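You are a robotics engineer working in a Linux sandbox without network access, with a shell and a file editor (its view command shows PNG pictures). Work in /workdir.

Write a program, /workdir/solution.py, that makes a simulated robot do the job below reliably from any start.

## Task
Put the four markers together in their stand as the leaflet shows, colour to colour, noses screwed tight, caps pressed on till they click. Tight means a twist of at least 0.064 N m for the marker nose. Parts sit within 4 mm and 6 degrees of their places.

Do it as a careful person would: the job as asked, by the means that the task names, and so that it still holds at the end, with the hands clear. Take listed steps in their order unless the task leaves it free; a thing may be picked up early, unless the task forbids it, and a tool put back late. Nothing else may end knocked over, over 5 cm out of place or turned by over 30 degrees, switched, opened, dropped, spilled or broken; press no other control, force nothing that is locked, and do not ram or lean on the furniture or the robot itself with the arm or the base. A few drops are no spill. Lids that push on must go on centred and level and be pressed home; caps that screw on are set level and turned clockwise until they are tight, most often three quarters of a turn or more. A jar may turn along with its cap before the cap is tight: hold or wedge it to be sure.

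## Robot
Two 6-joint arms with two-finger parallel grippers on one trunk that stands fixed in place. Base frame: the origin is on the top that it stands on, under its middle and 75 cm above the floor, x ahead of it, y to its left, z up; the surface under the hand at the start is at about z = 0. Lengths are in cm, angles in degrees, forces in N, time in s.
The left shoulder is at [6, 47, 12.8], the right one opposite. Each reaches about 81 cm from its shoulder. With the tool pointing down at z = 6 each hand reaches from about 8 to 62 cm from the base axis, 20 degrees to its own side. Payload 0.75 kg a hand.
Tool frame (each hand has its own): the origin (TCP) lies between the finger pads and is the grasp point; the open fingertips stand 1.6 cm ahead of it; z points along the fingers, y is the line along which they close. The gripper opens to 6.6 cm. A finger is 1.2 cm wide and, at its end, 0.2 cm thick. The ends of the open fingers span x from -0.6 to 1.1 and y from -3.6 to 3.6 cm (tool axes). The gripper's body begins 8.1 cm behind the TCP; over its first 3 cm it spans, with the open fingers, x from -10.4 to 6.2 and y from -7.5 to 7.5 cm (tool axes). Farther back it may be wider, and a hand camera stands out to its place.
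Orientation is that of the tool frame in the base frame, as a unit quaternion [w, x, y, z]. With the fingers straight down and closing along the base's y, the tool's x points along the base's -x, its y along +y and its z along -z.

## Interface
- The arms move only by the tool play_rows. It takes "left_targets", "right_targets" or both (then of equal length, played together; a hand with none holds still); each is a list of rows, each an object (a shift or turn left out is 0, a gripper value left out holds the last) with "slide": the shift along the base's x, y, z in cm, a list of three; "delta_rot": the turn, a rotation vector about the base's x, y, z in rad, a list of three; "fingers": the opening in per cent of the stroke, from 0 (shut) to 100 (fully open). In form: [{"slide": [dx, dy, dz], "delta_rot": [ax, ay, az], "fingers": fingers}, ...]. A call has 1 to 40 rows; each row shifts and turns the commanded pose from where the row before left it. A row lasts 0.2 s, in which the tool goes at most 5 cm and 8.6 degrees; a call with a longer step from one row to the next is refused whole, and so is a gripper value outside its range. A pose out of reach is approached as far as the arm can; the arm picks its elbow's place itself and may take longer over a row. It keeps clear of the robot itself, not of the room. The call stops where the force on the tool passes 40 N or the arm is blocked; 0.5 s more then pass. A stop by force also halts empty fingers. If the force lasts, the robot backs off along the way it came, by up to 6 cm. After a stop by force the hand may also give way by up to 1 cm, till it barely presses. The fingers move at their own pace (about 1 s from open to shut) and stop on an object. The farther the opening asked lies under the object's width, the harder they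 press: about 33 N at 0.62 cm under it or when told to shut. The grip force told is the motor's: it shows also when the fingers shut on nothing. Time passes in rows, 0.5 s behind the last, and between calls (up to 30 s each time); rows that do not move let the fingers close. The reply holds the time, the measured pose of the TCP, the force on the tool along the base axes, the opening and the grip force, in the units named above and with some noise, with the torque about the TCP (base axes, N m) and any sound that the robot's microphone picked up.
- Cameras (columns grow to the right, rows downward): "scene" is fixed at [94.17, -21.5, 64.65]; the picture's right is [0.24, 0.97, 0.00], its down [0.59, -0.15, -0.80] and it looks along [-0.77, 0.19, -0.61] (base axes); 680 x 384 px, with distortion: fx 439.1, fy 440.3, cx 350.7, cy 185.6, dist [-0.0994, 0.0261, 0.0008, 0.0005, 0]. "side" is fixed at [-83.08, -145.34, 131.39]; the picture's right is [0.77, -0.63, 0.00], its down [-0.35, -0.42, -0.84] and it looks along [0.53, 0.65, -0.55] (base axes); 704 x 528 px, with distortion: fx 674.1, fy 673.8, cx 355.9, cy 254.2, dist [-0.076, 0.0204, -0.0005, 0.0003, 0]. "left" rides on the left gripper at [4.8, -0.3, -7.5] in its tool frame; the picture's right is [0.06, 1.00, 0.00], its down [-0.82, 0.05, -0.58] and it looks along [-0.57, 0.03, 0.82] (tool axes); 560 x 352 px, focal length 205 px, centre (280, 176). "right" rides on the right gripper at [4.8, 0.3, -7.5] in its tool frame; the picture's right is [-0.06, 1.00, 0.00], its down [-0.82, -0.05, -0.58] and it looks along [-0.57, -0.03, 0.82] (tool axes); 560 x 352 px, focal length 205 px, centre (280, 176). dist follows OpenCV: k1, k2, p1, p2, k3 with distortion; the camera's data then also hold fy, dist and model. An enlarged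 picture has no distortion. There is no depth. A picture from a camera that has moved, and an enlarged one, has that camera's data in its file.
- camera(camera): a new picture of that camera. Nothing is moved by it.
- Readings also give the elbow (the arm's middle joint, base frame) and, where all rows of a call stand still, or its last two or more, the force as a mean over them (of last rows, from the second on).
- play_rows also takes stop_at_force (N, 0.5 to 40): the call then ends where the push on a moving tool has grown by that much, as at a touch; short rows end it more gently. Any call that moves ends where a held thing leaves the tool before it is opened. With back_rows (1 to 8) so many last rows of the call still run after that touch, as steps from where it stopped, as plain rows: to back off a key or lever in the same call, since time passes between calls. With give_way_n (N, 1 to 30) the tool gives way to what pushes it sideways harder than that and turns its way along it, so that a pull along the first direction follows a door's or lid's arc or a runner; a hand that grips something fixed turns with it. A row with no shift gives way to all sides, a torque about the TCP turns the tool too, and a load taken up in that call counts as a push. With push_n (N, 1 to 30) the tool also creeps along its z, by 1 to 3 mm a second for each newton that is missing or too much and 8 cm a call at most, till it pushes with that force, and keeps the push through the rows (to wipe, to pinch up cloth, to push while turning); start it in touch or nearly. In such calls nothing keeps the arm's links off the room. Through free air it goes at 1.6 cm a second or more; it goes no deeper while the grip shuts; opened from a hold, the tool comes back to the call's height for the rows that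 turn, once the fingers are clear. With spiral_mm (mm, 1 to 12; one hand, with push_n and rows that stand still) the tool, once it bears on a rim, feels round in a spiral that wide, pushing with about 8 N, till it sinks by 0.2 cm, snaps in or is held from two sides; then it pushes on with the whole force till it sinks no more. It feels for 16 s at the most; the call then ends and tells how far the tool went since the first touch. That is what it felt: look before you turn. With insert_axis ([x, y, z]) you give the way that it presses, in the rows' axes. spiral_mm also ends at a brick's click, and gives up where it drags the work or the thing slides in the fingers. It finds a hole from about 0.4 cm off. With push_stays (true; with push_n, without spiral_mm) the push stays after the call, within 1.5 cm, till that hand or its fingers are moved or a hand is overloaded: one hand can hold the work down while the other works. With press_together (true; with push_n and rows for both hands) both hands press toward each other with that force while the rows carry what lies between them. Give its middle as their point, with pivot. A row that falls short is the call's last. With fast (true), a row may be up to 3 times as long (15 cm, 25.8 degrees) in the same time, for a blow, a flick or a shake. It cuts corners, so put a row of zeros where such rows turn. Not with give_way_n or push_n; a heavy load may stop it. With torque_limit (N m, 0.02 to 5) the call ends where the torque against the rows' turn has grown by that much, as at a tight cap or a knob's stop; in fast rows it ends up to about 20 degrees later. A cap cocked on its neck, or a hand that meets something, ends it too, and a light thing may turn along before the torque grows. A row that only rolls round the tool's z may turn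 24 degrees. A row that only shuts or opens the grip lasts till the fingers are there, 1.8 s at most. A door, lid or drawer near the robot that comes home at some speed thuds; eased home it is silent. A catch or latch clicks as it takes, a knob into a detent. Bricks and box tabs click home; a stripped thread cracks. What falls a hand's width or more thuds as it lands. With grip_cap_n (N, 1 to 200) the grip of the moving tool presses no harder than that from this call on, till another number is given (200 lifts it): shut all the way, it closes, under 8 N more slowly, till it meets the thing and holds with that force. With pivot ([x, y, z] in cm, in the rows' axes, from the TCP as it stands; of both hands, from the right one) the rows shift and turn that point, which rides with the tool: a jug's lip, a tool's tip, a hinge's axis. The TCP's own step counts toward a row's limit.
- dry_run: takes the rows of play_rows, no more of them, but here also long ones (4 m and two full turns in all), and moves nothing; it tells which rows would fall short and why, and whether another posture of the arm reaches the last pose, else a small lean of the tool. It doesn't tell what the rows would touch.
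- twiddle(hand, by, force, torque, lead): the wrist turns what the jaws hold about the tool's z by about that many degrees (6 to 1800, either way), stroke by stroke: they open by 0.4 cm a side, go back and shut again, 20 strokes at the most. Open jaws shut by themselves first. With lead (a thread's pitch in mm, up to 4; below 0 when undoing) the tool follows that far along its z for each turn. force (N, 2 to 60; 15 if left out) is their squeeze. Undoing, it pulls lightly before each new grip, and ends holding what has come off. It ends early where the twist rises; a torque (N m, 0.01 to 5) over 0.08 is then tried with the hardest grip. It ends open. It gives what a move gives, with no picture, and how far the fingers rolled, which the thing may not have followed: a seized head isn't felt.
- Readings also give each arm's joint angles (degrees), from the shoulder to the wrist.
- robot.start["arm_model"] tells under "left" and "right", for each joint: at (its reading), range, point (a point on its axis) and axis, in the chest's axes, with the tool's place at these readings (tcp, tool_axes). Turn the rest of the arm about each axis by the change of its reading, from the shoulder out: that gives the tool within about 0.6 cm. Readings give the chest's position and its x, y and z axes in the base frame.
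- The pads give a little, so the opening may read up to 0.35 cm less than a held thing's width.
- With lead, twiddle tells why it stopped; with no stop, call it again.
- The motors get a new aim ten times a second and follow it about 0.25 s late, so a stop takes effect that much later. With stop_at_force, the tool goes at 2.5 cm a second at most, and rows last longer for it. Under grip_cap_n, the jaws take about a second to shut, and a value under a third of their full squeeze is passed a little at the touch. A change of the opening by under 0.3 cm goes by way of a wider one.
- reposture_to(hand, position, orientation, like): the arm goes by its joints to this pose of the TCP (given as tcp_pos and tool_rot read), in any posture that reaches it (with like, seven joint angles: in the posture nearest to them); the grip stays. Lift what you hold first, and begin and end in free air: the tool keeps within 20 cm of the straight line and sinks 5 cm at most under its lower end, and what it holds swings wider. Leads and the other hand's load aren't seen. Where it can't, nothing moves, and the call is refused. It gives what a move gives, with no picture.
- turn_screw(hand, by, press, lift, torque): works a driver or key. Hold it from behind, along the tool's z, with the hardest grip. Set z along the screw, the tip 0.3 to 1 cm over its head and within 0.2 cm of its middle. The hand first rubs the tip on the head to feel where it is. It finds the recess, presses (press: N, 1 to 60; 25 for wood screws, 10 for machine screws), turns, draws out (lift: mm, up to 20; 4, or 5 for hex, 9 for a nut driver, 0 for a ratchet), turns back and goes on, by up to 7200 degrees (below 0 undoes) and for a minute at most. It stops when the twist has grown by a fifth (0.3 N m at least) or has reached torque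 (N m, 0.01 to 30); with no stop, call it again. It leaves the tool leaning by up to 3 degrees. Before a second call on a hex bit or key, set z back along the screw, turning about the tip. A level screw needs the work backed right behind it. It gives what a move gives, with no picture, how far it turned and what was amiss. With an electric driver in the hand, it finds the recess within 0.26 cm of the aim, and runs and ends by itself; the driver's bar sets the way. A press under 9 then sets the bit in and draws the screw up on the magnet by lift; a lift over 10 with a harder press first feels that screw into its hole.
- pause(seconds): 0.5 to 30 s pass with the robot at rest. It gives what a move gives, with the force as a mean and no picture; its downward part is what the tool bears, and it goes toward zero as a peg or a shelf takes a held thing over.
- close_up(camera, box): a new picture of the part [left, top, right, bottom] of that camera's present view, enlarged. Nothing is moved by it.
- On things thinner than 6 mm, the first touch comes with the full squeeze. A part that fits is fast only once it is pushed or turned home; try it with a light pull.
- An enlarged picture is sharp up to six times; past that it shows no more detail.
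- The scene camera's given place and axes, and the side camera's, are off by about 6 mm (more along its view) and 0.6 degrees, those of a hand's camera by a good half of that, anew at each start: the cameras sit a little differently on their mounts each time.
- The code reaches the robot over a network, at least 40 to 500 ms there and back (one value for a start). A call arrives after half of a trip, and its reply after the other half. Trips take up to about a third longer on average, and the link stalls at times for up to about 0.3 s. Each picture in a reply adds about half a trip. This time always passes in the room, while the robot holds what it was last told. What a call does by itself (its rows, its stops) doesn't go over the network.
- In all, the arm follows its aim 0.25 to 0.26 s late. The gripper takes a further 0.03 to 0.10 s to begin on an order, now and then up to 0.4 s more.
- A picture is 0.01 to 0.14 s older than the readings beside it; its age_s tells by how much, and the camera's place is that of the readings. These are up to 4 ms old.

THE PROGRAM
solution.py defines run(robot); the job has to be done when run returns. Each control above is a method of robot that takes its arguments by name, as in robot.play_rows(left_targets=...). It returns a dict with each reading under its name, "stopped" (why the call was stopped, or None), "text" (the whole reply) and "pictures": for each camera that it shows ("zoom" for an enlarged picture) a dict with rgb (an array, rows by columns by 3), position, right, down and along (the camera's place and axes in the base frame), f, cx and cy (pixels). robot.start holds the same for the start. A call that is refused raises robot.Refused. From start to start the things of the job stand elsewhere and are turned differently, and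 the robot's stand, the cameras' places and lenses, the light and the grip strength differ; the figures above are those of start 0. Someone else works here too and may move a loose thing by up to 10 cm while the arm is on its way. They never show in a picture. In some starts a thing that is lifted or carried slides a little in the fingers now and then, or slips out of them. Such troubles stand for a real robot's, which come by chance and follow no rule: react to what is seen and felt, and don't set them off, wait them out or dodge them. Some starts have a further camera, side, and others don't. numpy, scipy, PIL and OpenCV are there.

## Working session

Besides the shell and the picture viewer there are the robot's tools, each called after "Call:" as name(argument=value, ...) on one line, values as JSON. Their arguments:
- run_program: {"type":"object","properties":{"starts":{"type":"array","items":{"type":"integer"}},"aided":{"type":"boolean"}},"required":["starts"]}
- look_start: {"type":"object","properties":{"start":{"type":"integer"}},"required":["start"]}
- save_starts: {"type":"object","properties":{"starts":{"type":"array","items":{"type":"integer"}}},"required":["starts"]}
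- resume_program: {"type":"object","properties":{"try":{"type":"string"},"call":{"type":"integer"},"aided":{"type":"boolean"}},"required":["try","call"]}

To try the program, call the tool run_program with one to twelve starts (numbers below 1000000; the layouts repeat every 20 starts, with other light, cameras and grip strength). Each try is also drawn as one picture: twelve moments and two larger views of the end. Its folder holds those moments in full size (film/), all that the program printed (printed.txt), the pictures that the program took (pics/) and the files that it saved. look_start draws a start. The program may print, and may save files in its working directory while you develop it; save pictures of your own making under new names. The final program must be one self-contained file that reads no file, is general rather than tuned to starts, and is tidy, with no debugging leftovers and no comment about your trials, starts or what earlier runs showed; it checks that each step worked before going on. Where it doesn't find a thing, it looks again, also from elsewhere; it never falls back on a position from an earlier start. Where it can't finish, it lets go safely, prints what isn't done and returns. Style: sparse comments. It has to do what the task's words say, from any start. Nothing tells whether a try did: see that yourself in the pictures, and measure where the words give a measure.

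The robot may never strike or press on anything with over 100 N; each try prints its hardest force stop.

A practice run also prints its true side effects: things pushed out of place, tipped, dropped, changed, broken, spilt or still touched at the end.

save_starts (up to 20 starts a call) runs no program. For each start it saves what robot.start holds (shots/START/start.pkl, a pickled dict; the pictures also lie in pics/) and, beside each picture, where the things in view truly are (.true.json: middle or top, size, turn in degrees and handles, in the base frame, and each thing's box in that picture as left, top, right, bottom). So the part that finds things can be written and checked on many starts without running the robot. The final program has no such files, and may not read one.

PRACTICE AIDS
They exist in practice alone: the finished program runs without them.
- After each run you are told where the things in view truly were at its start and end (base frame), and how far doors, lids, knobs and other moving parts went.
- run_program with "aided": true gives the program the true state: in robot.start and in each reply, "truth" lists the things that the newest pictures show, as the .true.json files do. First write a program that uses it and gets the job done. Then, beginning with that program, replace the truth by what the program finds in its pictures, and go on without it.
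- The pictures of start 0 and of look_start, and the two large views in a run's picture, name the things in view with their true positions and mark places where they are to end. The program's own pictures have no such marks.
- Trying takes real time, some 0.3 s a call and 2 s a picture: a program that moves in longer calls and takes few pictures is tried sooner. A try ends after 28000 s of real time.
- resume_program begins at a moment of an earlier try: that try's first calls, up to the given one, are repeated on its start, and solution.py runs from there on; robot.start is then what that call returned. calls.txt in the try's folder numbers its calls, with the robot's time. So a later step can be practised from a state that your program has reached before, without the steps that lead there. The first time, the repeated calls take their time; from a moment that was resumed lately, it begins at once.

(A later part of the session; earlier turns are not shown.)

```bash
cd /workdir; cat exp/log.py; sed -n 1,20p runs/024_start340/notes.txt | cut -c1-200; sed -n 90,100p runs/024_start340/notes.txt | cut -c1-200
```

```text
import pickle, time, traceback
np.set_printoptions(precision=2, suppress=True, linewidth=250)
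DEV=dict(job=None,clock=0,calls=0,log=[],lines=[],truth=None)
def note(*a):
    DEV['lines'].append('%6.1f #%d p%d '%(DEV['clock'],DEV['calls'],len(DEV['log'])-1)+' '.join(map(str,a)))
    if a[0]=='TROUBLE':
        DEV['troubles']=DEV.get('troubles',0)+1
        if DEV['troubles']>MAX_TROUBLES: raise RuntimeError('dev cap')
MAX_TROUBLES=7
def watch(job): DEV['job']=job
def _state(j):
    st=j.stand
    return dict(arms={k:dict(q=a.q.copy(),width=a.width,cal=a.cal.copy(),load=a.load and (a.load.kind,a.load.colour,a.load.o.copy(),a.load.axis.copy())) for k,a in j.arms.items()},
        stand=st and (st.o.copy(),heading(st.R[:,0]),list(st.colours)),parts=[(*k,v.o.copy(),v.axis.copy()) for k,v in j.parts.items()],fitted=set(j.fitted),
        easel=(j.easel.o.copy(),heading(j.easel.R[:,0])),boards=[(b.middle,heading(b.R[:,0]),b.rails) for b in j.boards],tables=j.tables,backdrop=j.backdrop)
class Spy:
    def __init__(s, robot): s.r=robot; s.start=robot.start; s.Refused=robot.Refused
    def play_rows(s, **k):
        DEV['calls']+=1;r=s.r.play_rows(**k); DEV['clock']=r['clock']
        h=[l for l in r['text'].split('\n') if 'heard' in l or 'out of reach' in l]
        if h or r['stopped'] and not('stop_at_force' in k or 'torque_limit' in k): note('    !',h,r['stopped'])
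        return r
    def keep(s, r, cam, name):
        DEV['calls']+=1;p=dict(r['pictures'][name]); p['rgb']=cv2.imencode('.jpg',p['rgb'],[cv2.IMWRITE_JPEG_QUALITY,93])[1]
        DEV['log'].append(dict(cam=cam,pic=p,clock=DEV['clock'],call=DEV['calls'],truth=r.get('truth'),**_state(DEV['job'])))
        return r
    def camera(s, camera): return s.keep(s.r.camera(camera=camera), camera, camera)
    def close_up(s, camera, box): return s.keep(s.r.close_up(camera=camera, box=box), camera, 'zoom')
_look=Room.look
def _look2(self,*a,**k):
    v=_look(self,*a,**k);v.entry=DEV['log'][-1];return v
Room.look=_look2
_refine=refine
def refine(views,bodies,reaches,others=(),shifts=()):
    r=_refine(views,bodies,reaches,others,shifts)
    for v,_ in views:
        if hasattr(v,'entry'): v.entry['fit']=(v.C.copy(),v.R.copy(),[(b.kind,b.colour,b.o.copy(),b.axis.copy()) for b,_ in bodies if isinstance(b,Part)],DEV['job'].stand and (DEV['job'].stand.o.copy(),heading(DEV['job'].stand.R[:,0])))
    return r
_run=run
def run(robot):
    t0=time.time()
    try: _run(Spy(robot))
    except Exception: note(traceback.format_exc());print(traceback.format_exc()[-600:])
    finally:
        print('clock %.0f cpu %.0f real %.0f pics %d'%(DEV['clock'],time.process_time(),time.time()-t0,len(DEV['log'])))
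        open('notes.txt','w').write('\n'.join(DEV['lines'])+'\n')
        st=dict(robot.start);st['pictures']={k:{**p,'rgb':np.zeros(p['rgb'].shape,np.uint8)} for k,p in st['pictures'].items()}
        pickle.dump((st,DEV['log']),open('log.pkl','wb'))
  63.5 #41 p18 calibration [1.9 3.3 1.3 1.7 2.1 2.4 2.5 1.1 3.5 1.7 2.  2.5 2.  1.4] [27.5   2.83  3.7 ]
  63.5 #42 p19 stand [27.49  2.83  3.7 ] -93.79379351489347 0.9938837920489296
  63.5 #42 p19   rack red cartridge 28.5 0.86
  63.5 #42 p19   rack red barrel 13.6 0.84
  63.5 #42 p19   rack green barrel 12.1 0.84
  63.5 #42 p19   rack blue barrel 14.7 0.84
  63.5 #42 p19   rack black barrel 12.4 0.83
  63.5 #42 p19   rack green cartridge 20.2 0.78
  63.5 #42 p19   rack blue cartridge 18.1 0.77
  63.5 #42 p19   rack black cartridge 13.5 0.77
  63.5 #42 p19 stock [52.77  3.63  0.7 ] [array([33.6, 25.6,  0. ]), array([ 33.6, -21.6,   0. ])] [] [('green cap', [47.8, -19.7, 1.2])]
  63.5 #42 p19 pick black barrel [36.5  28.8   5.55] left lean 0 spin 210
  88.3 #44 p20  sight black barrel [ 0.01  0.12 -0.  ] [-0.  0.  1.] share 0.94 agree 1.00
  96.4 #48 p20  at grip [-0.07  0.04 -0.01]
  99.0 #50 p20 insert black barrel [28.75 12.67  3.7 ] spin 285
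 114.2 #55 p22   stand [0.97] [236] [-0.06  0.04 -0.  ] [0. 0.]
 114.2 #55 p22   guesses [0.88 0.88] [-0. -0. -0.]
 114.2 #55 p22   align [0.86 0.97] agree 0.97 slid [ 0.05 -0.09  0.02] tilt [ 0.78 -0.25] miss [-0.17  0.1   2.85] tool [-0.06  0.05  0.06]
 120.3 #60 p24   stand [0.97] [236] [ 0.02 -0.01 -0.  ] [0. 0.]
 120.3 #60 p24   guesses [0.92 0.92] [ 0.  0. -0.]
 407.0 #218 p40    let go [ 0.07 -0.01 -0.01]
 410.9 #221 p41   stand [1.] [242] [0.11 0.05 0.  ] [0.]
 410.9 #221 p41  inspect black nose [0.04 0.03 0.02] [-0.27  0.05] merit 0.82 agree 0.83
 410.9 #221 p41 pick black cap [17.69 -8.7   2.  ] left lean 15 spin 285
 414.9 #223 p42  sight black cap [-0.77  1.54 -0.  ] [-0. -0.  1.] share 0.26 agree 0.88
 414.9 #223 p42 TROUBLE the black cap is not where it was
```

```bash
cd /workdir; for f in runs/02[0-3]_start*/notes.txt; do awk -v f=$f '/ screw /{if(l)print f, l, s; l=$5" "$7" lean "$9; s=""} /stroke/{ if ($5>10) s=s" "$5":"$6"/"$8 substr($9,1,1)} END{if(l)print f, l, s}' $f; done | sed 's/runs.//; s/.notes.txt//' | cut -c1-200
```

```text
020_start223 green left lean 0  16:34/80T 16:6/80T
020_start223 after | lean barrel 
020_start224 green left lean 36  16:45/80T 16:77/80F 16:48/80T
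020_start224 after | lean barrel 
020_start230 black right lean 0  16:18/80T 16:40/80T
020_start230 after | lean barrel 
022_start304 green left lean 36  16:55/80T 16:78/80F 16:35/80T 16:68/70F 16:68/70F
022_start304 green left lean 24 
022_start304 blue right lean 12  16:66/80T 16:79/80F 16:64/80T 16:69/70F 16:68/70F
022_start304 red right lean 0  16:17/80T 16:36/80T 16:69/70F 16:69/70F
022_start304 black right lean 0  16:18/80T 16:25/80T 16:69/70F 16:69/70F
022_start304 green left lean 24  18:30/80T 18:27/80T 18:37/70T 18:63/70F
022_start310 green right lean 0  16:27/80T 16:39/80T 16:69/70F 16:70/70F
022_start310 blue right lean 0  16:18/80T 16:10/80T 16:70/70F 16:70/70F
022_start310 red right lean 0  16:22/80T 16:17/80T 16:69/70F 16:69/70F
022_start310 black right lean 0  16:25/80T 16:15/80T 16:69/70F 16:69/70F
022_start311 black right lean 24  16:48/80T 16:61/80T 16:68/70F 16:68/70F
022_start311 red right lean 12  16:56/80T 16:50/80T 16:68/70F 16:68/70F
022_start311 blue right lean 12  16:49/80T 16:79/80F 16:79/80F 16:45/80T 16:68/70F 16:68/70F
022_start311 green right lean 0 
022_start311 green right lean 0  17:18/80T 17:19/80T 17:69/70F 17:69/70F
022_start314 red left lean 0  16:12/80T 16:14/80T 16:70/70F 16:69/70F
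022_start314 green left lean 0  16:21/80T 16:22/80T 16:69/70F 16:69/70F
022_start314 blue left lean 0  16:12/80T 16:14/80T 16:70/70F 16:70/70F
022_start314 black left lean 0  19:13/80T 19:7/80T 19:69/70F 19:69/70F
022_start317 black right lean 0  16:20/80T 16:6/80T 16:69/70F 16:69/70F
022_start317 red right lean 0  16:17/80T 16:15/80T 16:70/70F 16:69/70F
022_start317 blue right lean 0  16:16/80T 16:20/80T 16:69/70F 16:70/70F
022_start317 green right lean 0  16:22/80T 16:16/80T 16:70/70F 16:69/70F
022_start318 black left lean 12  16:46/80T 16:44/80T 16:69/70F 16:69/70F
022_start318 red left lean 0  16:31/80T 16:17/80T 16:69/70F 16:69/70F
022_start318 blue right lean 0  16:29/80T 16:39/80T 16:69/70F 16:69/70F
022_start318 green left lean 0  16:27/80T 16:20/80T 16:69/70F 16:42/70T
```

```bash
cd /workdir/tmp; cat lg.py | head -60; timeout 100 python3 lg.py 24:340 42 raw
```

```text
from dev import *
def load(run):
    f='/workdir/tmp/log.pkl' if run=='tmp' else glob.glob('/workdir/runs/%03d_start%s/log.pkl'%(int(run.split(':')[0]),run.split(':')[1]))[0]
    return pickle.load(open(f,'rb'))
def state(start,e):
    j=Job(Stub(start));setarms(j,e)
    if e['stand']: j.stand=Stand(*e['stand'][:2]);j.stand.colours=e['stand'][2]
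    j.parts={p[:2]:Part(*p) for p in e['parts']};j.fitted=set(e['fitted']);j.easel=Easel(*e['easel']);j.boards=[Board(*b) for b in e['boards']]
    j.tables=e['tables'];j.backdrop=e['backdrop'];return j
def view(j,e):
    old={k:(a.q,a.width,a.load,a.cal) for k,a in j.arms.items()};setarms(j,e);v=View(unpack(e),j.arms,e['cam'])
    for k,a in j.arms.items(): a.q,a.width,a.load,a.cal=old[k]
    return v
def show(start,log,i,scale=1,raw=False,gain=1.0):
    e=log[i];j=state(start,e);v=view(j,e);B=[]
    if 'fit' in e and not raw:
        v.C,v.R,parts,st=e['fit'];B=[Part(*p) for p in parts]+([Stand(*st)] if st else [])
    im=draw(v,B,scale,gain=gain);cv2.putText(im,'%d %s'%(i,e['cam']),(4,16),0,.55,(0,128,255),2);return im
def tile(ims,cols=3,name='/workdir/tmp/m.png'):
    h=max(i.shape[0] for i in ims);w=max(i.shape[1] for i in ims);ims=[cv2.copyMakeBorder(i,0,h-i.shape[0],0,w-i.shape[1],0) for i in ims]
    cols=min(cols,len(ims));ims+=[0*ims[0]]*(-len(ims)%cols);cv2.imwrite(name,np.vstack([np.hstack(ims[k:k+cols]) for k in range(0,len(ims),cols)]))
if __name__=='__main__':
    a=sys.argv[1:];raw='raw' in a;sc=2 if 'x2' in a else 1;g=2. if 'g2' in a else 1.;a=[x for x in a if x not in('raw','x2','g2')];ims=[]
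    for x in a:
        if ':' in x or x=='tmp': start,log=load(x)
        else: ims.append(show(start,log,int(x),sc,raw,g))
    tile(ims,3 if sc==1 else 2)
```

```bash
cd /workdir/tmp; timeout 100 python3 lg.py 24:340 42 41 40 raw; cat ../src/j_survey.py
```

```text
# ---------------------------------------------------------------- surveying the table

# Tool poses from which the right hand overlooks the table (x, y, z, heading, lean); the left one mirrors them.
OVERVIEW = np.array([(25, -44, 27, 5, 10), (30, -40, 25, 75, 15), (40, -24, 26, 10, 15), (28, -27, 26, -5, 10),
                     (17, -22, 27, 10, 10), (22, -24, 26, 145, 0)])
UNKNOWN = Box([30, 0, 0], np.eye(3), [20, 45, 12])


class Surveyor(Planner):
    def __init__(self, robot):
        super().__init__(robot)
        self.tables = {}                        # the table's colour in each camera
        self.backdrop = None

    def tour(self, arm, poses):
        """Pictures from those of the poses that the hand can get to."""
        views = []
        for x, y, z, yaw, lean in poses:
            try:
                self.go(arm, arm.solve([x, y, z], attitude(yaw * DEG, lean * DEG)), 6.6)
            except Trouble:
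                continue
            views.append(self.look(arm.side))
        self.park(arm)
        return views

    def overview(self, arm, jitter=0.0):
        poses = OVERVIEW + jitter * self.random.uniform(-1, 1, OVERVIEW.shape) * [8, 10, 0, 60, 10]
        return list(poses * [1, arm.chain.sign, 1, arm.chain.sign, 1])

    def around_stand(self, arm):
        out = arm.radial(self.stand.o)
        for turn, short, z in ((60, 7, 19), (0, 10, 17), (-60, 7, 19)):
            yaw = out + turn * arm.chain.sign * DEG
            p = self.stand.o + level(out) * min(-short, 46 - arm.reach(self.stand.o)) - 2 * level(yaw)
            yield p[0], p[1], z, yaw / DEG, 0

    def glances(self):
        """Pictures in which to look for the stand, the handiest first."""
        yield self.look("scene", np.array([33.0, -4, 0]), 85)
        yield self.look("scene", np.array([25.0, 2, 0]), 45)
        if "side" in self.robot.start["pictures"]:
            yield self.look("side", np.array([25.0, 2, 0]), 55)
        for arm in self.arms.values():
            yield from self.tour(arm, self.overview(arm))

    def first_survey(self):
        """Finds the stand, calibrates both arms on it, and finds everything else."""
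        self.keep_out = [UNKNOWN]
        for arm in self.arms.values():
            self.park(arm)
        for glance in self.glances():
            self.stand = find_stand(glance, FIXTURES)
            if self.stand is None:
                continue
            views = [view for arm in self.arms.values() for view in self.tour(arm, self.overview(arm) + list(self.around_stand(arm)))]
            for spread in (8, 1):
                sightings = [sighting for sighting in (sight_stand(view, self.stand, spread) for view in views) if sighting]
                misses = calibrate(self.arms, self.stand, sightings)
                for view in views:
                    view.update()
            note("calibration", np.round(misses, 1), self.stand.o)  #D
            good = [sighting[0].camera for sighting, miss in zip(sightings, misses) if miss < 6]
            if min(good.count(side) for side in SIDES) >= 3:
                return self.survey(views)
            for arm in self.arms.values():
                arm.cal = np.zeros(18)
        raise Trouble("the stand was not found")

    def survey(self, views=(), doubted=None):
        """Finds the stand, the furniture and all loose parts anew; looks from elsewhere while something is missing."""
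        views = list(views)
        self.keep_out = [UNKNOWN]
        for jitter in (0, 1, 1):
            if jitter or not views:
                views = views[-10:]
                for arm in self.arms.values():
                    views += [] if arm.load else self.tour(arm, self.overview(arm, jitter))
            scene = self.look("scene", np.array([33.0, -4, 0]), 85)
            if views and self.locate_stand(views, scene) and self.take_stock([scene] + views, doubted):
                break
        self.keep_out = []

    def locate_stand(self, views, scene):
        old = self.stand
        guesses = itertools.chain([copy.copy(old)], (find_stand(view, FIXTURES) for view in [scene] + views))
        for guess in filter(None, guesses):
            if guess.R[:, 0] @ old.R[:, 0] < 0:
                guess = Stand(guess.o + 2 * Stand.ASIDE * guess.R[:, 1], heading(-guess.R[:, 0]))
            self.stand, guess.colours = guess, old.colours
            self.square_up()
            share = refine([(view, None) for view in views], [(guess, ON_TABLE)], (10, 7, 5, 3, 3), self.screens())[0][0]
            note("stand", guess.o, heading(guess.R[:, 0]) / DEG, share)  #D
            self.stand = guess if share > 0.55 else old
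            self.square_up()
            if self.stand is guess:
                refine([(scene, stiffness(0.8, 0.8))], [(guess, None)], (6, 4, 3, 2, 2), self.screens())
                return True
        return False

    def screens(self):
        return FIXTURES + [self.parts[key] for key in self.fitted]

    def votes(self, view, skip=()):
        things = [self.easel, self.stand] + FIXTURES + list(self.parts.values())
        return Votes(view, self.tables[view.camera], [thing for thing in things if thing not in skip], self.backdrop)

    def near_votes(self, view):
        """Votes for a part over the stand, in front of whatever else there is."""
        return Votes(view, self.tables[view.camera], [self.stand] + list(self.parts.values()))

    def missing(self):
        held = [arm.load.key for arm in self.arms.values() if arm.load]
        return [key for key in itertools.product(KINDS, COLOURS) if key not in self.parts and key not in held]

    def confirm(self, votes, parts):
        """Takes those of the missing parts to be where they were last seen, against which the votes do not speak."""
        for part in parts:
            pro, contra = tally(votes, [part])
            if part.key in self.missing() and contra.sum() <= 0.4 * pro.sum():
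                self.parts[part.key] = part
                for vote in votes:
                    vote.explain(part.hull(0.3), part.colour)

    def take_stock(self, views, doubted=None):
        """Finds furniture and loose parts in the views; False if a part is missing."""
        screens = self.screens() + [self.stand]
        if not self.tables:
            spots = table_grid(2, 0, (10, -38), (44, 14)).reshape(-1, 3)
            for camera in ("scene",) + SIDES:
                shown = [view.sample(view.project(spots[view.sees(spots, screens)])) for view in views if view.camera == camera]
                self.tables[camera] = np.median(np.vstack(shown), 0)
            self.stand.colours = ring_colours(views, self.tables, self.stand)
        grid, top = mosaic(views, self.tables, Board.TOP, screens)
        self.easel = find_easel(grid, top, views, screens) or self.easel
        boards = find_boards(grid, top)
        self.boards = boards if len(boards) >= len(self.boards) else self.boards
        self.backdrop = find_backdrop(grid, top)
        before = [self.parts.pop(key) for key in list(self.parts) if key not in self.fitted]
        votes = [self.votes(view) for view in views]
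        for rack in (board for board in self.boards if board.rails and any(key[0] in KINDS[:2] for key in self.missing())):
            self.parts.update({part.key: part for part in find_in_rack(votes, rack) if part.key in self.missing()})
        self.confirm(votes, [part for part in before if part.key != doubted])
        for colour in COLOURS:
            kinds = [kind for kind, other in self.missing() if other == colour]
            for part in find_loose(votes, colour, kinds, self.boards) if kinds else []:
                self.parts[part.key] = part
        self.confirm(votes, before)
        note("stock", self.easel.o, [b.middle for b in self.boards], self.missing(), [(str(p), p.middle.round(1).tolist()) for p in self.parts.values() if p not in before and (before or not p.upright)])  #D
        return not self.missing()
```

View /workdir/tmp/m.png

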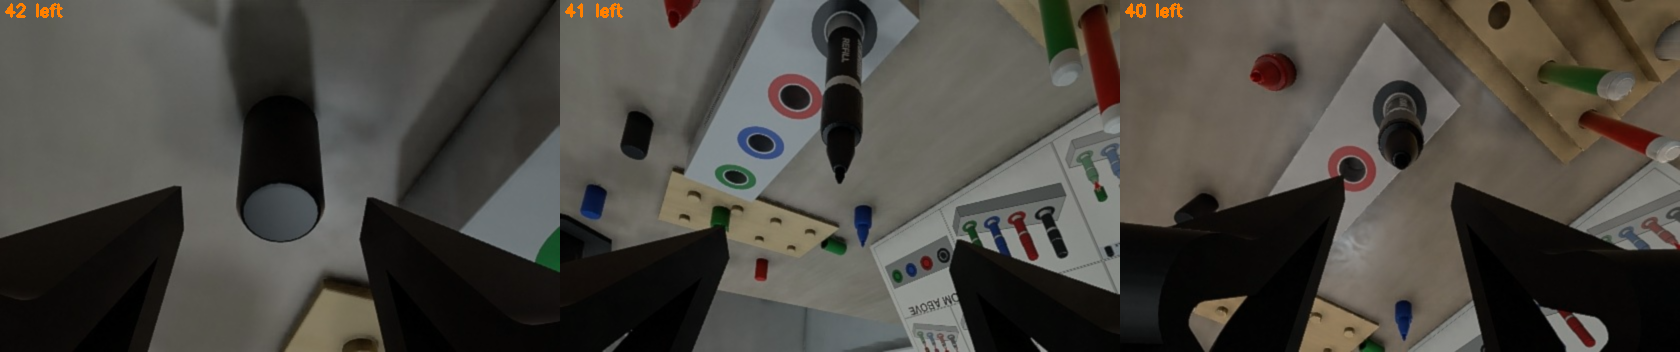

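```bash
cd /workdir; cat src/e_fit.py src/f_find.py
```

```text
# ---------------------------------------------------------------- fitting outlines to pictures

def stiffness(shift, turn, frame=np.eye(3), lever=np.zeros(3)):
    """Information matrix of a pose from its spreads (cm, degrees) along the axes of frame, at lever from its origin."""
    W = np.zeros((6, 6))
    W[:3, :3] = frame @ np.diag(np.broadcast_to(shift, 3) ** -2.0) @ frame.T
    W[3:, 3:] = frame @ np.diag((np.broadcast_to(turn, 3) * DEG) ** -2.0) @ frame.T
    M = np.eye(6)
    M[:3, 3:] = np.cross(np.eye(3), lever).T
    return M.T @ W @ M


ON_TABLE = stiffness([1, 1, 1e-3], [1e-3, 1e-3, 2])


def find_edges(view, uv, normal, step, reach):
    """Offsets along the normals to the likeliest edges, their strengths and the sign of their step in brightness."""
    s = np.arange(-reach - 1.5, reach + 1.6, 0.5)
    side = normal[:, ::-1] * [1, -1]
    line = uv[:, None] + s[None, :, None] * normal[:, None]
    v = sum(view.sample(line + k * side[:, None]) for k in (-1, 0, 1)) / 3
    d = v[:, 2:] - v[:, :-2]
    grey = d.mean(-1)
    g = np.sqrt(grey ** 2 + 3 * ((d - grey[..., None]) ** 2).mean(-1))
    dark = v.min(-1)
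    wrong = step[:, None] * (dark[:, 2:] - dark[:, :-2]) < 0
    s = s[1:-1]
    peak = np.zeros(g.shape, bool)
    peak[:, 1:-1] = (g[:, 1:-1] >= g[:, :-2]) & (g[:, 1:-1] >= g[:, 2:])
    score = np.sqrt(g) * np.exp(-0.5 * (s / (0.8 * reach)) ** 2) * peak * ~wrong
    i, j = np.arange(len(uv)), np.clip(score.argmax(1), 1, len(s) - 2)
    a, b, c = g[i, j - 1], g[i, j], g[i, j + 1]
    offset = s[j] + np.clip(0.25 * (a - c) / np.minimum(a - 2 * b + c, -1e-6), -0.25, 0.25)
    return offset, np.where(score[i, j] > 0, b, 0), np.sign(grey[i, j])


def refine(views, bodies, reaches, others=(), shifts=()):
    """Fits cameras and bodies, each given as (thing, stiffness or None to hold it), to the edges in the views.

    The search starts with the cameras moved by the shifts.
    Returns the share of each body's outline that was matched, its count of points and the information matrix."""
    things = [(b, W, "o") for b, W in bodies] + [(v, W, "C") for v, W in views]
    n = 6 * len(things) + len(views)
    prior = np.eye(n) * 1e12
    for k, (_, W, _) in enumerate(things):
        if W is not None:
            prior[6 * k:6 * k + 6, 6 * k:6 * k + 6] = W
    prior[-len(views):, -len(views):] = np.eye(len(views)) / 0.2 ** 2
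    moved = np.zeros(n)
    for k, shift in enumerate(shifts, len(bodies)):
        things[k][0].C, moved[6 * k:6 * k + 3] = things[k][0].C + shift, shift
    screens = [b for b, _ in bodies] + list(others)
    for reach in reaches:
        A, y, strength, owner = [np.zeros((0, n))], [np.zeros(0)], [np.zeros(0)], [np.zeros(0, int)]
        for j, (view, _) in enumerate(views):
            for k, (body, _) in enumerate(bodies):
                outline = body.outline(view.C)
                keep = view.sees(outline[0], [s for s in screens if s is not body])
                if not keep.any():
                    continue
                P, T, N, step = (a[keep] for a in outline)
                uv = view.project(P)
                D = np.stack([view.project(P + 1e-3 * e) - uv for e in np.eye(3)], -1) / 1e-3
                normal = unit(np.einsum("nij,nj->ni", D, T))[:, ::-1] * [1, -1]
                normal *= np.where(np.einsum("ni,nij,nj->n", normal, D, N) < 0, -1, 1)[:, None]
                offset, g, sign = find_edges(view, uv, normal, step, reach)
                G = np.einsum("ni,nij->nj", normal, D)
                J = np.zeros((len(P), n))
                c = 6 * (len(bodies) + j)
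                J[:, 6 * k:6 * k + 6] = np.hstack([G, np.cross(P - body.o, G)])
                J[:, c:c + 6] = -np.hstack([G, np.cross(P - view.C, G)])
                J[:, j - len(views)] = sign
                A.append(J)
                y.append(offset - sign * moved[j - len(views)])
                strength.append(g)
                owner.append(np.full(len(P), k))
        A, y, strength, owner = np.vstack(A), np.concatenate(y), np.concatenate(strength), np.concatenate(owner)
        trust = np.clip(strength / 6 - 0.2, 0, 1) / (0.25 * reach) ** 2
        x = np.zeros(n)
        for scale in (0.6, 0.4, 0.25, 0.2, 0.2):
            w = trust / (1 + ((y - A @ x) / (scale * reach)) ** 2) ** 2
            H = A.T @ (A * w[:, None])
            x = np.linalg.solve(H + prior, A.T @ (w * y) - prior @ moved)
        moved += x
        for k, (thing, W, name) in enumerate(things):
            if W is not None:
                setattr(thing, name, getattr(thing, name) + x[6 * k:6 * k + 3])
                thing.R = rot(x[6 * k + 3:6 * k + 6]) @ thing.R
    good = (np.abs(y - A @ x) < 0.4 * reaches[-1]) & (strength > 2.5)
    counts = [int((owner == k).sum()) for k in range(len(bodies))]
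    return [float(good[owner == k].sum() / max(c, 1)) for k, c in enumerate(counts)], counts, H


def table_grid(step, z=0.0, low=(0, -54), high=(72, 50)):
    x, y = np.meshgrid(np.arange(low[0], high[0], step), np.arange(low[1], high[1], step))
    return np.stack([x, y, np.full(x.shape, z)], -1)


def shifted(image, by):
    return cv2.warpAffine(image, np.float32([[1, 0, -by[0]], [0, 1, -by[1]]]), image.shape[::-1])


def find_stand(view, things=()):
    """The stand by its row of four rings, or None."""
    step = 0.25
    grid = table_grid(step, Stand.TOP, high=(62, 40))
    seen = view.sees(grid.reshape(-1, 3), things).reshape(grid.shape[:2]).astype(np.float32)
    light = np.log(view.sample(view.project(grid), view.img.min(-1)) + 10)
    ring = np.zeros_like(light)
    for d in circle(16) / step:
        rise = np.clip(shifted(light, 2.65 * d) - shifted(light, 1.8 * d), -0.25, 0.25) / 0.25
        ring += rise * shifted(seen, 2.65 * d) * shifted(seen, 1.8 * d) / 16
    best = 0.5, None, None
    for yaw in np.arange(0, np.pi, 1.5 * DEG):
        four = np.array([shifted(ring, (i - 1.5) * Stand.PITCH * level(yaw) / step) for i in range(4)])
        row = 0.7 * four.min(0) + 0.3 * four.mean(0)
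        if row.max() > best[0]:
            best = row.max(), grid.reshape(-1, 3)[row.argmax()], yaw
    if best[1] is None:
        return None
    stands = [Stand(best[1] - Stand.ASIDE * level(yaw + np.pi / 2), yaw) for yaw in (best[2], best[2] + np.pi)]
    scale = view.f[0] / norm(view.C - best[1])
    shares = [refine([(view, None)], [(s, stiffness([0.15, 0.15, 1e-3], [1e-3, 1e-3, 1]))],
                     [max(2, 0.3 * scale)] * 3, things)[0][0] for s in stands]
    return stands[int(np.argmax(shares))]


def ring_contrast(view, P):
    """For each set of points on the stand's rings and just outside them, how much lighter the latter are."""
    uv = view.project(P)
    ring, top = np.swapaxes(view.sample(uv, view.img.min(-1)), 0, 1)
    seen = view.inside(uv).all(1) & ((ring > 0.3 * np.percentile(ring, 75)) | (ring < top))
    return (np.clip((top - ring) / (ring + top + 20), -0.2, 0.2) * seen).sum(1)


def ring_shift(view, stand, things):
    """The camera's shift across its view that brings the stand's rings to where they show."""
    P = np.array([stand.rings(r, 24).reshape(-1, 3) for r in (1.9, 2.45)])
    P = P[:, view.sees(P[0], things) & view.sees(P[1], things)]
    if P.shape[1] < 12:
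        return np.zeros(3)
    shifts = np.array(list(itertools.product(np.arange(-1.5, 1.6, 0.15), repeat=2))) @ view.R[:, :2].T
    return shifts[np.argmax(ring_contrast(view, P - shifts[:, None, None]) - 0.03 * P.shape[1] * np.linalg.norm(shifts, axis=1))]


def sight_stand(view, stand, spread, things=()):
    """Finds the camera's pose against the stand; returns it with its information matrix, or None."""
    view = copy.copy(view)
    grid = np.arange(-spread, spread + 0.1, 1.0)
    turns = np.array(list(itertools.product(grid, grid, grid[::2] / 2))) * DEG
    P = np.array([stand.rings(1.8, 16), stand.rings(2.65, 16)]).reshape(2, -1, 3) - view.C
    contrast = ring_contrast(view, view.C + np.array([P @ rot(turn) for turn in turns]))
    view.R = rot(turns[np.argmax(contrast - 3 * np.linalg.norm(turns, axis=1))]) @ view.R
    share, count, H = refine([(view, stiffness(1.5, 4))], [(stand, None)], (6, 5, 4, 3, 2, 2, 2), things)
    if share[0] < 0.6 or share[0] * count[0] < 100:
        return None
    H = H[6:, 6:]
    H = H[:6, :6] - np.outer(H[:6, 6], H[:6, 6]) / (H[6, 6] + 25)
    cover = np.linalg.inv(H + stiffness(3, 8)) + np.diag([0.015] * 3 + [0.04 * DEG] * 3) ** 2
    return view, (view.C - stand.o) @ stand.R, stand.R.T @ view.R, np.linalg.inv(np.linalg.cholesky(cover))


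def calibrate(arms, stand, sightings):
    """Joint offsets, camera mounts and the stand's pose that best explain the sightings of the stand."""
    spread = np.r_[np.array([2, 2, 2, 4, 3, 2]) * DEG, [0.3] * 3, [0.35 * DEG] * 3, np.array([0.01, 0.4, 0.4, 0.4, 0.6, 0.01]) * DEG]
    spread = np.r_[spread, spread, 3, 3, 5 * DEG]
    centre = np.r_[np.zeros(36), stand.o[:2], heading(stand.R[:, 0])]
    x = np.r_[arms["left"].cal, arms["right"].cal, centre[36:]]

    def misses(x, sighting):
        view, C, R, root = sighting
        k = 18 * SIDES.index(view.camera)
        at, axes = view.arm.camera_pose(view.q, x[k:k + 18])
        turn = rot_z(x[38])
        return root @ np.r_[turn @ C + [x[36], x[37], stand.TOP] - at, rotvec(turn @ R @ axes.T)]

    for scale in (1e3, 30, 10, 4, 4):
        H, b = np.diag(spread ** -2.0), (centre - x) / spread ** 2
        for sighting in sightings:
            r = misses(x, sighting)
            J = np.zeros((6, 39))
            k = 18 * SIDES.index(sighting[0].camera)
            for i in list(range(k, k + 18)) + [36, 37, 38]:
                J[:, i] = (misses(x + 1e-5 * np.eye(39)[i], sighting) - r) / 1e-5
            w = 1 / (1 + (norm(r) / scale) ** 2)
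            H, b = H + w * J.T @ J, b - w * J.T @ r
        x = x + np.linalg.solve(H, b)
    arms["left"].cal, arms["right"].cal = x[:18], x[18:36]
    stand.o, stand.R = np.array([x[36], x[37], stand.TOP]), rot_z(x[38])
    return [norm(misses(x, sighting)) for sighting in sightings]


# ---------------------------------------------------------------- finding things by their colours

STEP = 0.4


def mosaic(views, tables, z, things):
    """The table from above: the median over the views, relative to the table's own colour."""
    grid = table_grid(STEP, z)
    P = grid.reshape(-1, 3)
    layers = np.full((len(views), len(P), 3), np.inf, np.float32)
    for layer, view in zip(layers, views):
        seen = view.sees(P, things)
        layer[seen] = view.sample(view.project(P[seen])) / tables[view.camera]
    layers.sort(0)
    n, i = np.isfinite(layers[..., 0]).sum(0), np.arange(len(P))
    median = (layers[np.maximum(n - 1, 0) // 2, i] + layers[np.minimum(n // 2, len(views) - 1), i]) / 2
    return grid, np.where(n[:, None] > 0, median, np.float32(1)).reshape(grid.shape)


def find_rectangle(grid, image, size, yaws, open_side=False):
    """Contrast, middle and yaw of the rectangle that is brightest against its surroundings."""
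    n = int((np.hypot(*size) / 2 + 2.5) / STEP)
    cells = np.dstack(np.meshgrid(np.arange(-n, n + 1), np.arange(-n, n + 1))) * STEP
    best = -np.inf, None, None
    for yaw in yaws:
        local = cells @ rot_z(yaw)[:2, :2]
        out = (np.abs(local) - np.array(size) / 2).max(-1)
        inner = np.clip(0.5 - out / STEP, 0, 1)
        frame = (1 - inner) * (out < 1.5) * ((local[..., 0] < size[0] / 2) | (not open_side))
        inner *= out > -3
        response = cv2.filter2D(image, -1, np.float32(inner / inner.sum() - frame / frame.sum()), borderType=cv2.BORDER_REPLICATE)
        if response.max() > best[0]:
            best = response.max(), grid.reshape(-1, 3)[response.argmax()], yaw
    return best


def find_easel(grid, top, views, things):
    pale = np.clip(np.log(top.min(-1) + 0.01), 0, 0.3)
    contrast, at, yaw = find_rectangle(grid, pale, (3, 42), np.arange(-50, 51, 1.5) * DEG, open_side=True)
    easel = Easel(at - 1.5 * level(yaw), yaw)
    share = refine([(v, None) for v in views], [(easel, ON_TABLE)], (10, 7, 5, 3, 3), things)[0][0]
    return easel if contrast > 0.05 and share > 0.3 else None


def find_boards(grid, top):
    """The rack, which is the darker of the two, and the peg board."""
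    wood = np.clip((np.log((top[..., 1] + 0.05) / (top[..., 2] + 0.05)) - 0.05) / 0.1, 0, 1)
    wood *= (top[..., 0] > top[..., 1]) & (top[..., 2] > 0.4)
    found = []
    for _ in range(2):
        contrast, at, yaw = find_rectangle(grid, wood, Board.SIZE, np.arange(-90, 90, 2) * DEG)
        if contrast > 0.3:
            on = Board(at, yaw, False).distance(grid) < 0.3
            found.append((np.median(top[on]), at, yaw))
            wood[on] = 0
    found.sort(key=lambda board: board[0])
    return [Board(at, yaw, rails=k < len(found) - 1 or shade < 0.9) for k, (shade, at, yaw) in enumerate(found)]


def find_backdrop(grid, top):
    """For each of the COLOURS, where the table's surroundings are of that colour themselves."""
    wide = cv2.morphologyEx(np.uint8(tints(top) > 0.15), cv2.MORPH_OPEN, np.ones((13, 13), np.uint8))
    return cv2.dilate(wide, np.ones((9, 9), np.uint8))


class Votes:
    """For each pixel of a view and each of the COLOURS, how much it speaks for or against a part being there."""

    def __init__(self, view, table, things=(), backdrop=None):
        self.view = view
        tint = cv2.morphologyEx(tints(view.img / np.float32(table)), cv2.MORPH_CLOSE, np.ones((3, 3), np.uint8))
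        rays = view.rays(np.dstack(np.meshgrid(*(np.arange(1.5, n + 2, 4) for n in view.size))))
        Q = view.C + rays.reshape(-1, 3) * (view.C[2] / np.maximum(-rays[..., 2:], 0.02)).reshape(-1, 1)
        stands = [thing for thing in things if isinstance(thing, Stand)]
        bare = view.sees(Q, [thing for thing in things if thing not in stands and not isinstance(thing, Part)], margin=-4)
        plain = np.repeat(bare[:, None], 4, 1)
        if backdrop is not None:
            cell = np.round((Q[:, :2] - table_grid(STEP)[0, 0, :2]) / STEP).astype(int)
            on = np.all((cell >= 0) & (cell < backdrop.shape[1::-1]), 1)
            plain[on] &= backdrop[cell[on, 1], cell[on, 0]] == 0
            plain &= on[:, None]
            bare &= on
            for stand in stands:
                bare &= ~stand.blocks(view.C, Q)
        for stand in stands:
            on_top = stand.distance(view.C + (Q - view.C) * (1 - stand.TOP / view.C[2])) < 0.01
            plain[:, 3] &= on_top | ~stand.blocks(view.C, Q, 0.8)

        def full(mask):
            mask = cv2.resize(np.uint8(mask.reshape(*rays.shape[:2], -1)), None, fx=4, fy=4, interpolation=cv2.INTER_NEAREST)
            return np.atleast_3d(cv2.erode(mask, np.ones((5, 5), np.uint8)))[:view.size[1], :view.size[0]]

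        votes = tint * full(plain) - (1 - np.minimum(tint.sum(-1, keepdims=True), 1)) * full(bare)
        self.maps = dict(zip(COLOURS, np.ascontiguousarray(np.int16(100 * votes).transpose(2, 0, 1))))
        for stand in stands:
            for colour, ring in zip(stand.colours, stand.rings(Stand.RING + 0.3, 16)):
                self.explain(ring, colour, "black")
        for part in things:
            if isinstance(part, Part):
                self.explain(part.hull(0.25), part.colour)

    def explain(self, hull, *colours):
        """A known thing's colours speak for no other part, and it may hide any."""
        cover = self.view.cover(hull)
        for colour, votes in self.maps.items():
            votes[cover] = (np.minimum if colour in colours else np.maximum)(votes[cover], 0)

    def at(self, P, colour):
        uv = self.view.project(P)
        return self.view.sample(uv, self.maps[colour]) * self.view.inside(uv, 0) / 100


def tally(votes, poses):
    """For poses of one part: the votes for and against it in each view, in cm2 of its outline."""
    P, A = poses[0].skin(0.5)
    o, R = np.array([p.o for p in poses]), np.array([p.R.T for p in poses])
    P, A = o[:, None] + P @ R, A @ R
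    pro, contra = np.zeros((2, len(votes), len(poses)))
    for k, vote in enumerate(votes):
        value = np.maximum((A @ unit(vote.view.C - P.mean(1))[..., None])[..., 0], 0)
        value[value > 0] *= vote.at(P[value > 0], poses[0].colour)
        pro[k], contra[k] = np.maximum(value, 0).sum(1), np.maximum(-value, 0).sum(1)
    return pro, contra * poses[0].shape["plain"]


def judge(votes, part):
    """Support for the part's pose, counting its best view by half, and the share of the votes that agree."""
    pro, contra = tally(votes, [part])
    return (pro - contra).sum() - 0.5 * (pro - contra).max(initial=0), pro.sum() / max((pro + contra).sum(), 1e-6)


def likeliest(votes, poses):
    pro, contra = tally(votes, poses)
    return int((pro - contra).sum(0).argmax())


def place_part(votes, part, spot, floor, yaws=None):
    """The best of the part's resting poses about the spot: standing, or lying toward about one of the yaws."""
    def pose(x, y, yaw):
        xy = np.array([x, y])
        return part.standing(xy, floor) if yaws is None else part.lying(xy, yaw, floor)

    def best(options):
        return options[likeliest(votes, [pose(*option) for option in options])]

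    votes = [vote for vote in votes if np.abs(vote.at(spot + 2 * circle(6), part.colour)).max() > 0]
    x = np.r_[spot[:2], 0]
    if yaws is not None:
        x = best([np.r_[spot[:2] + t * part.length * level(yaw)[:2], yaw] for yaw in yaws for t in (0, -0.25, 0.25)])
    for step in (0.5, 0.5, 0.25, 0.25, 0.12, 0.06):
        turns = [0] if yaws is None else np.array([0, -2, 2]) * step / part.length
        x = best([x + d for d in itertools.product((0, -step, step), (0, -step, step), turns)])
    return pose(*x)


def peaks(votes, colour, z, count):
    grid = table_grid(STEP, z)
    total = cv2.GaussianBlur(sum(np.maximum(vote.at(grid, colour), -0.5) for vote in votes), (0, 0), 0.8)
    tops = (total >= cv2.dilate(total, np.ones((9, 9), np.uint8))) & (total > 0.6)
    return list(grid[tops][np.argsort(-total[tops])[:count]])


def find_in_rack(votes, rack):
    """The barrels and cartridges that stand in the rack, each kind in a row of its own."""
    shifts = np.array(list(itertools.product(np.arange(-0.9, 1, 0.3), np.arange(-0.6, 0.7, 0.3), [0]))) @ rack.R.T
    orders = np.array(list(itertools.permutations(range(4))))
    best = -np.inf, []
    for kinds in itertools.permutations(KINDS[:2]):
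        scores = np.zeros((2, 4, 4, len(shifts)))
        for row, slot, colour in np.ndindex(2, 4, 4):
            part = Part(kinds[row], COLOURS[colour])
            pro, contra = tally(votes, [part.moved(rack.slots[row, slot] + shift) for shift in shifts])
            scores[row, slot, colour] = (pro - 0.5 * contra).sum(0)
        totals = np.maximum(scores, 0)[:, range(4), orders].sum(2)
        k = totals.max(1).sum(0).argmax()
        parts = [Part(kinds[row], COLOURS[colour], rack.slots[row, slot] + shifts[k])
                 for row in range(2) for slot, colour in enumerate(orders[totals[row, :, k].argmax()])]
        best = max(best, (totals.max(1).sum(0)[k], parts), key=lambda option: option[0])
    found = []
    for part in sorted(best[1], key=lambda part: -judge(votes, part)[1]):
        score, share = judge(votes, part)
        note("  rack", part, "%.1f %.2f" % (score, share))  #D
        if score > 2 and share > 0.5:
            found.append(part)
            for vote in votes:
                vote.explain(part.hull(0.4), part.colour)
    return found


def floors(boards, spot):
    """The heights of what a part near the spot may rest on."""
    out = min([board.distance(spot * [1, 1, 0]) for board in boards], default=9)
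    return [0.0] * int(out > -0.7) + [Board.TOP] * int(out < 0.7)


def find_loose(votes, colour, kinds, boards):
    """Parts of these kinds and this colour, standing or lying about, as far as the votes show them."""
    options, found = [], []
    for kind, spot in itertools.product(kinds, peaks(votes, colour, 1.5, len(kinds) + 2)):
        for floor, yaws in itertools.product(floors(boards, spot), (None, np.arange(0, 360, 20) * DEG)):
            options.append(place_part(votes, Part(kind, colour), spot, floor, yaws))
    for part in (Part(kind, colour) for kind in kinds):
        for spot in peaks(votes, colour, 6, 3) if part.tall else []:
            options += [place_part(votes, part, spot, floor) for floor in floors(boards, spot)]
    while options:
        ranked = [(*judge(votes, part), part) for part in options]
        ranked = [(score * (0.5 if part.tall else 1), part) for score, share, part in ranked if score > 3 and share > 0.62]
        if not ranked:
            break
        part = max(ranked, key=lambda option: option[0])[1]
        found.append(part)
        options = [other for other in options if other.kind != part.kind]
        for vote in votes:
            vote.explain(part.hull(0.3), colour)
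    return found


def match_held(votes, part, p, R):
    """The held part where the votes put it: it may have slid in the fingers or swung about the pinch."""
    pinch, ahead = p + R @ PINCH, np.cross(R[:, 1], part.axis)

    def pose(down, forth, swing):
        turn = rot(R[:, 1] * swing / part.length)
        return part.moved(pinch + turn @ (part.o - pinch + down * part.axis + forth * ahead), turn @ part.axis)

    x = np.zeros(3)
    for step in (0.5, 0.5, 0.5, 0.25, 0.25, 0.12):
        options = x + np.array(list(itertools.product((0, -step, step), (0, -step / 2, step / 2), (0, -step, step))))
        pro, contra = tally(votes, [pose(*option) for option in options])
        x = options[((pro - contra).sum(0) - np.abs(options) @ [0.4, 0.6, 0.4]).argmax()]
    return pose(*x)


def hollowness(view, cap, things):
    """How much darker the cap's foot end is than its side, and how well the view shows that end."""
    disc = cap.o + np.vstack([r * circle(12) for r in (0.25, 0.5, 0.7)]) @ cap.R.T
    toward = unit(view.C - cap.middle)
    around = circle(24) @ cap.R.T
    side = (cap.at(np.array([1.0, 2.0, 3.0]))[:, None] + cap.radius * around[around @ toward > 0.1]).reshape(-1, 3)
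    facing = -toward @ cap.axis
    if facing < 0.3 or len(side) == 0 or view.sees(np.vstack([disc, side]), things).mean() < 0.9:
        return 0.0, 0.0
    end, wall = (np.median(view.sample(view.project(P)).max(-1)) for P in (disc, side))
    return float(np.log((wall + 3) / (end + 3))), float(facing)


def ring_colours(views, tables, stand):
    shown = np.zeros((4, 4))
    for view in views:
        for k, ring in enumerate(stand.rings(1.8, 16)):
            seen = view.sees(ring, FIXTURES)
            shown[k] += tints(view.sample(view.project(ring[seen]))[None] / np.float32(tables[view.camera]))[0].sum(0)
    return [COLOURS[k] for k in max(itertools.permutations(range(4)), key=lambda order: shown[range(4), order].sum())]
```

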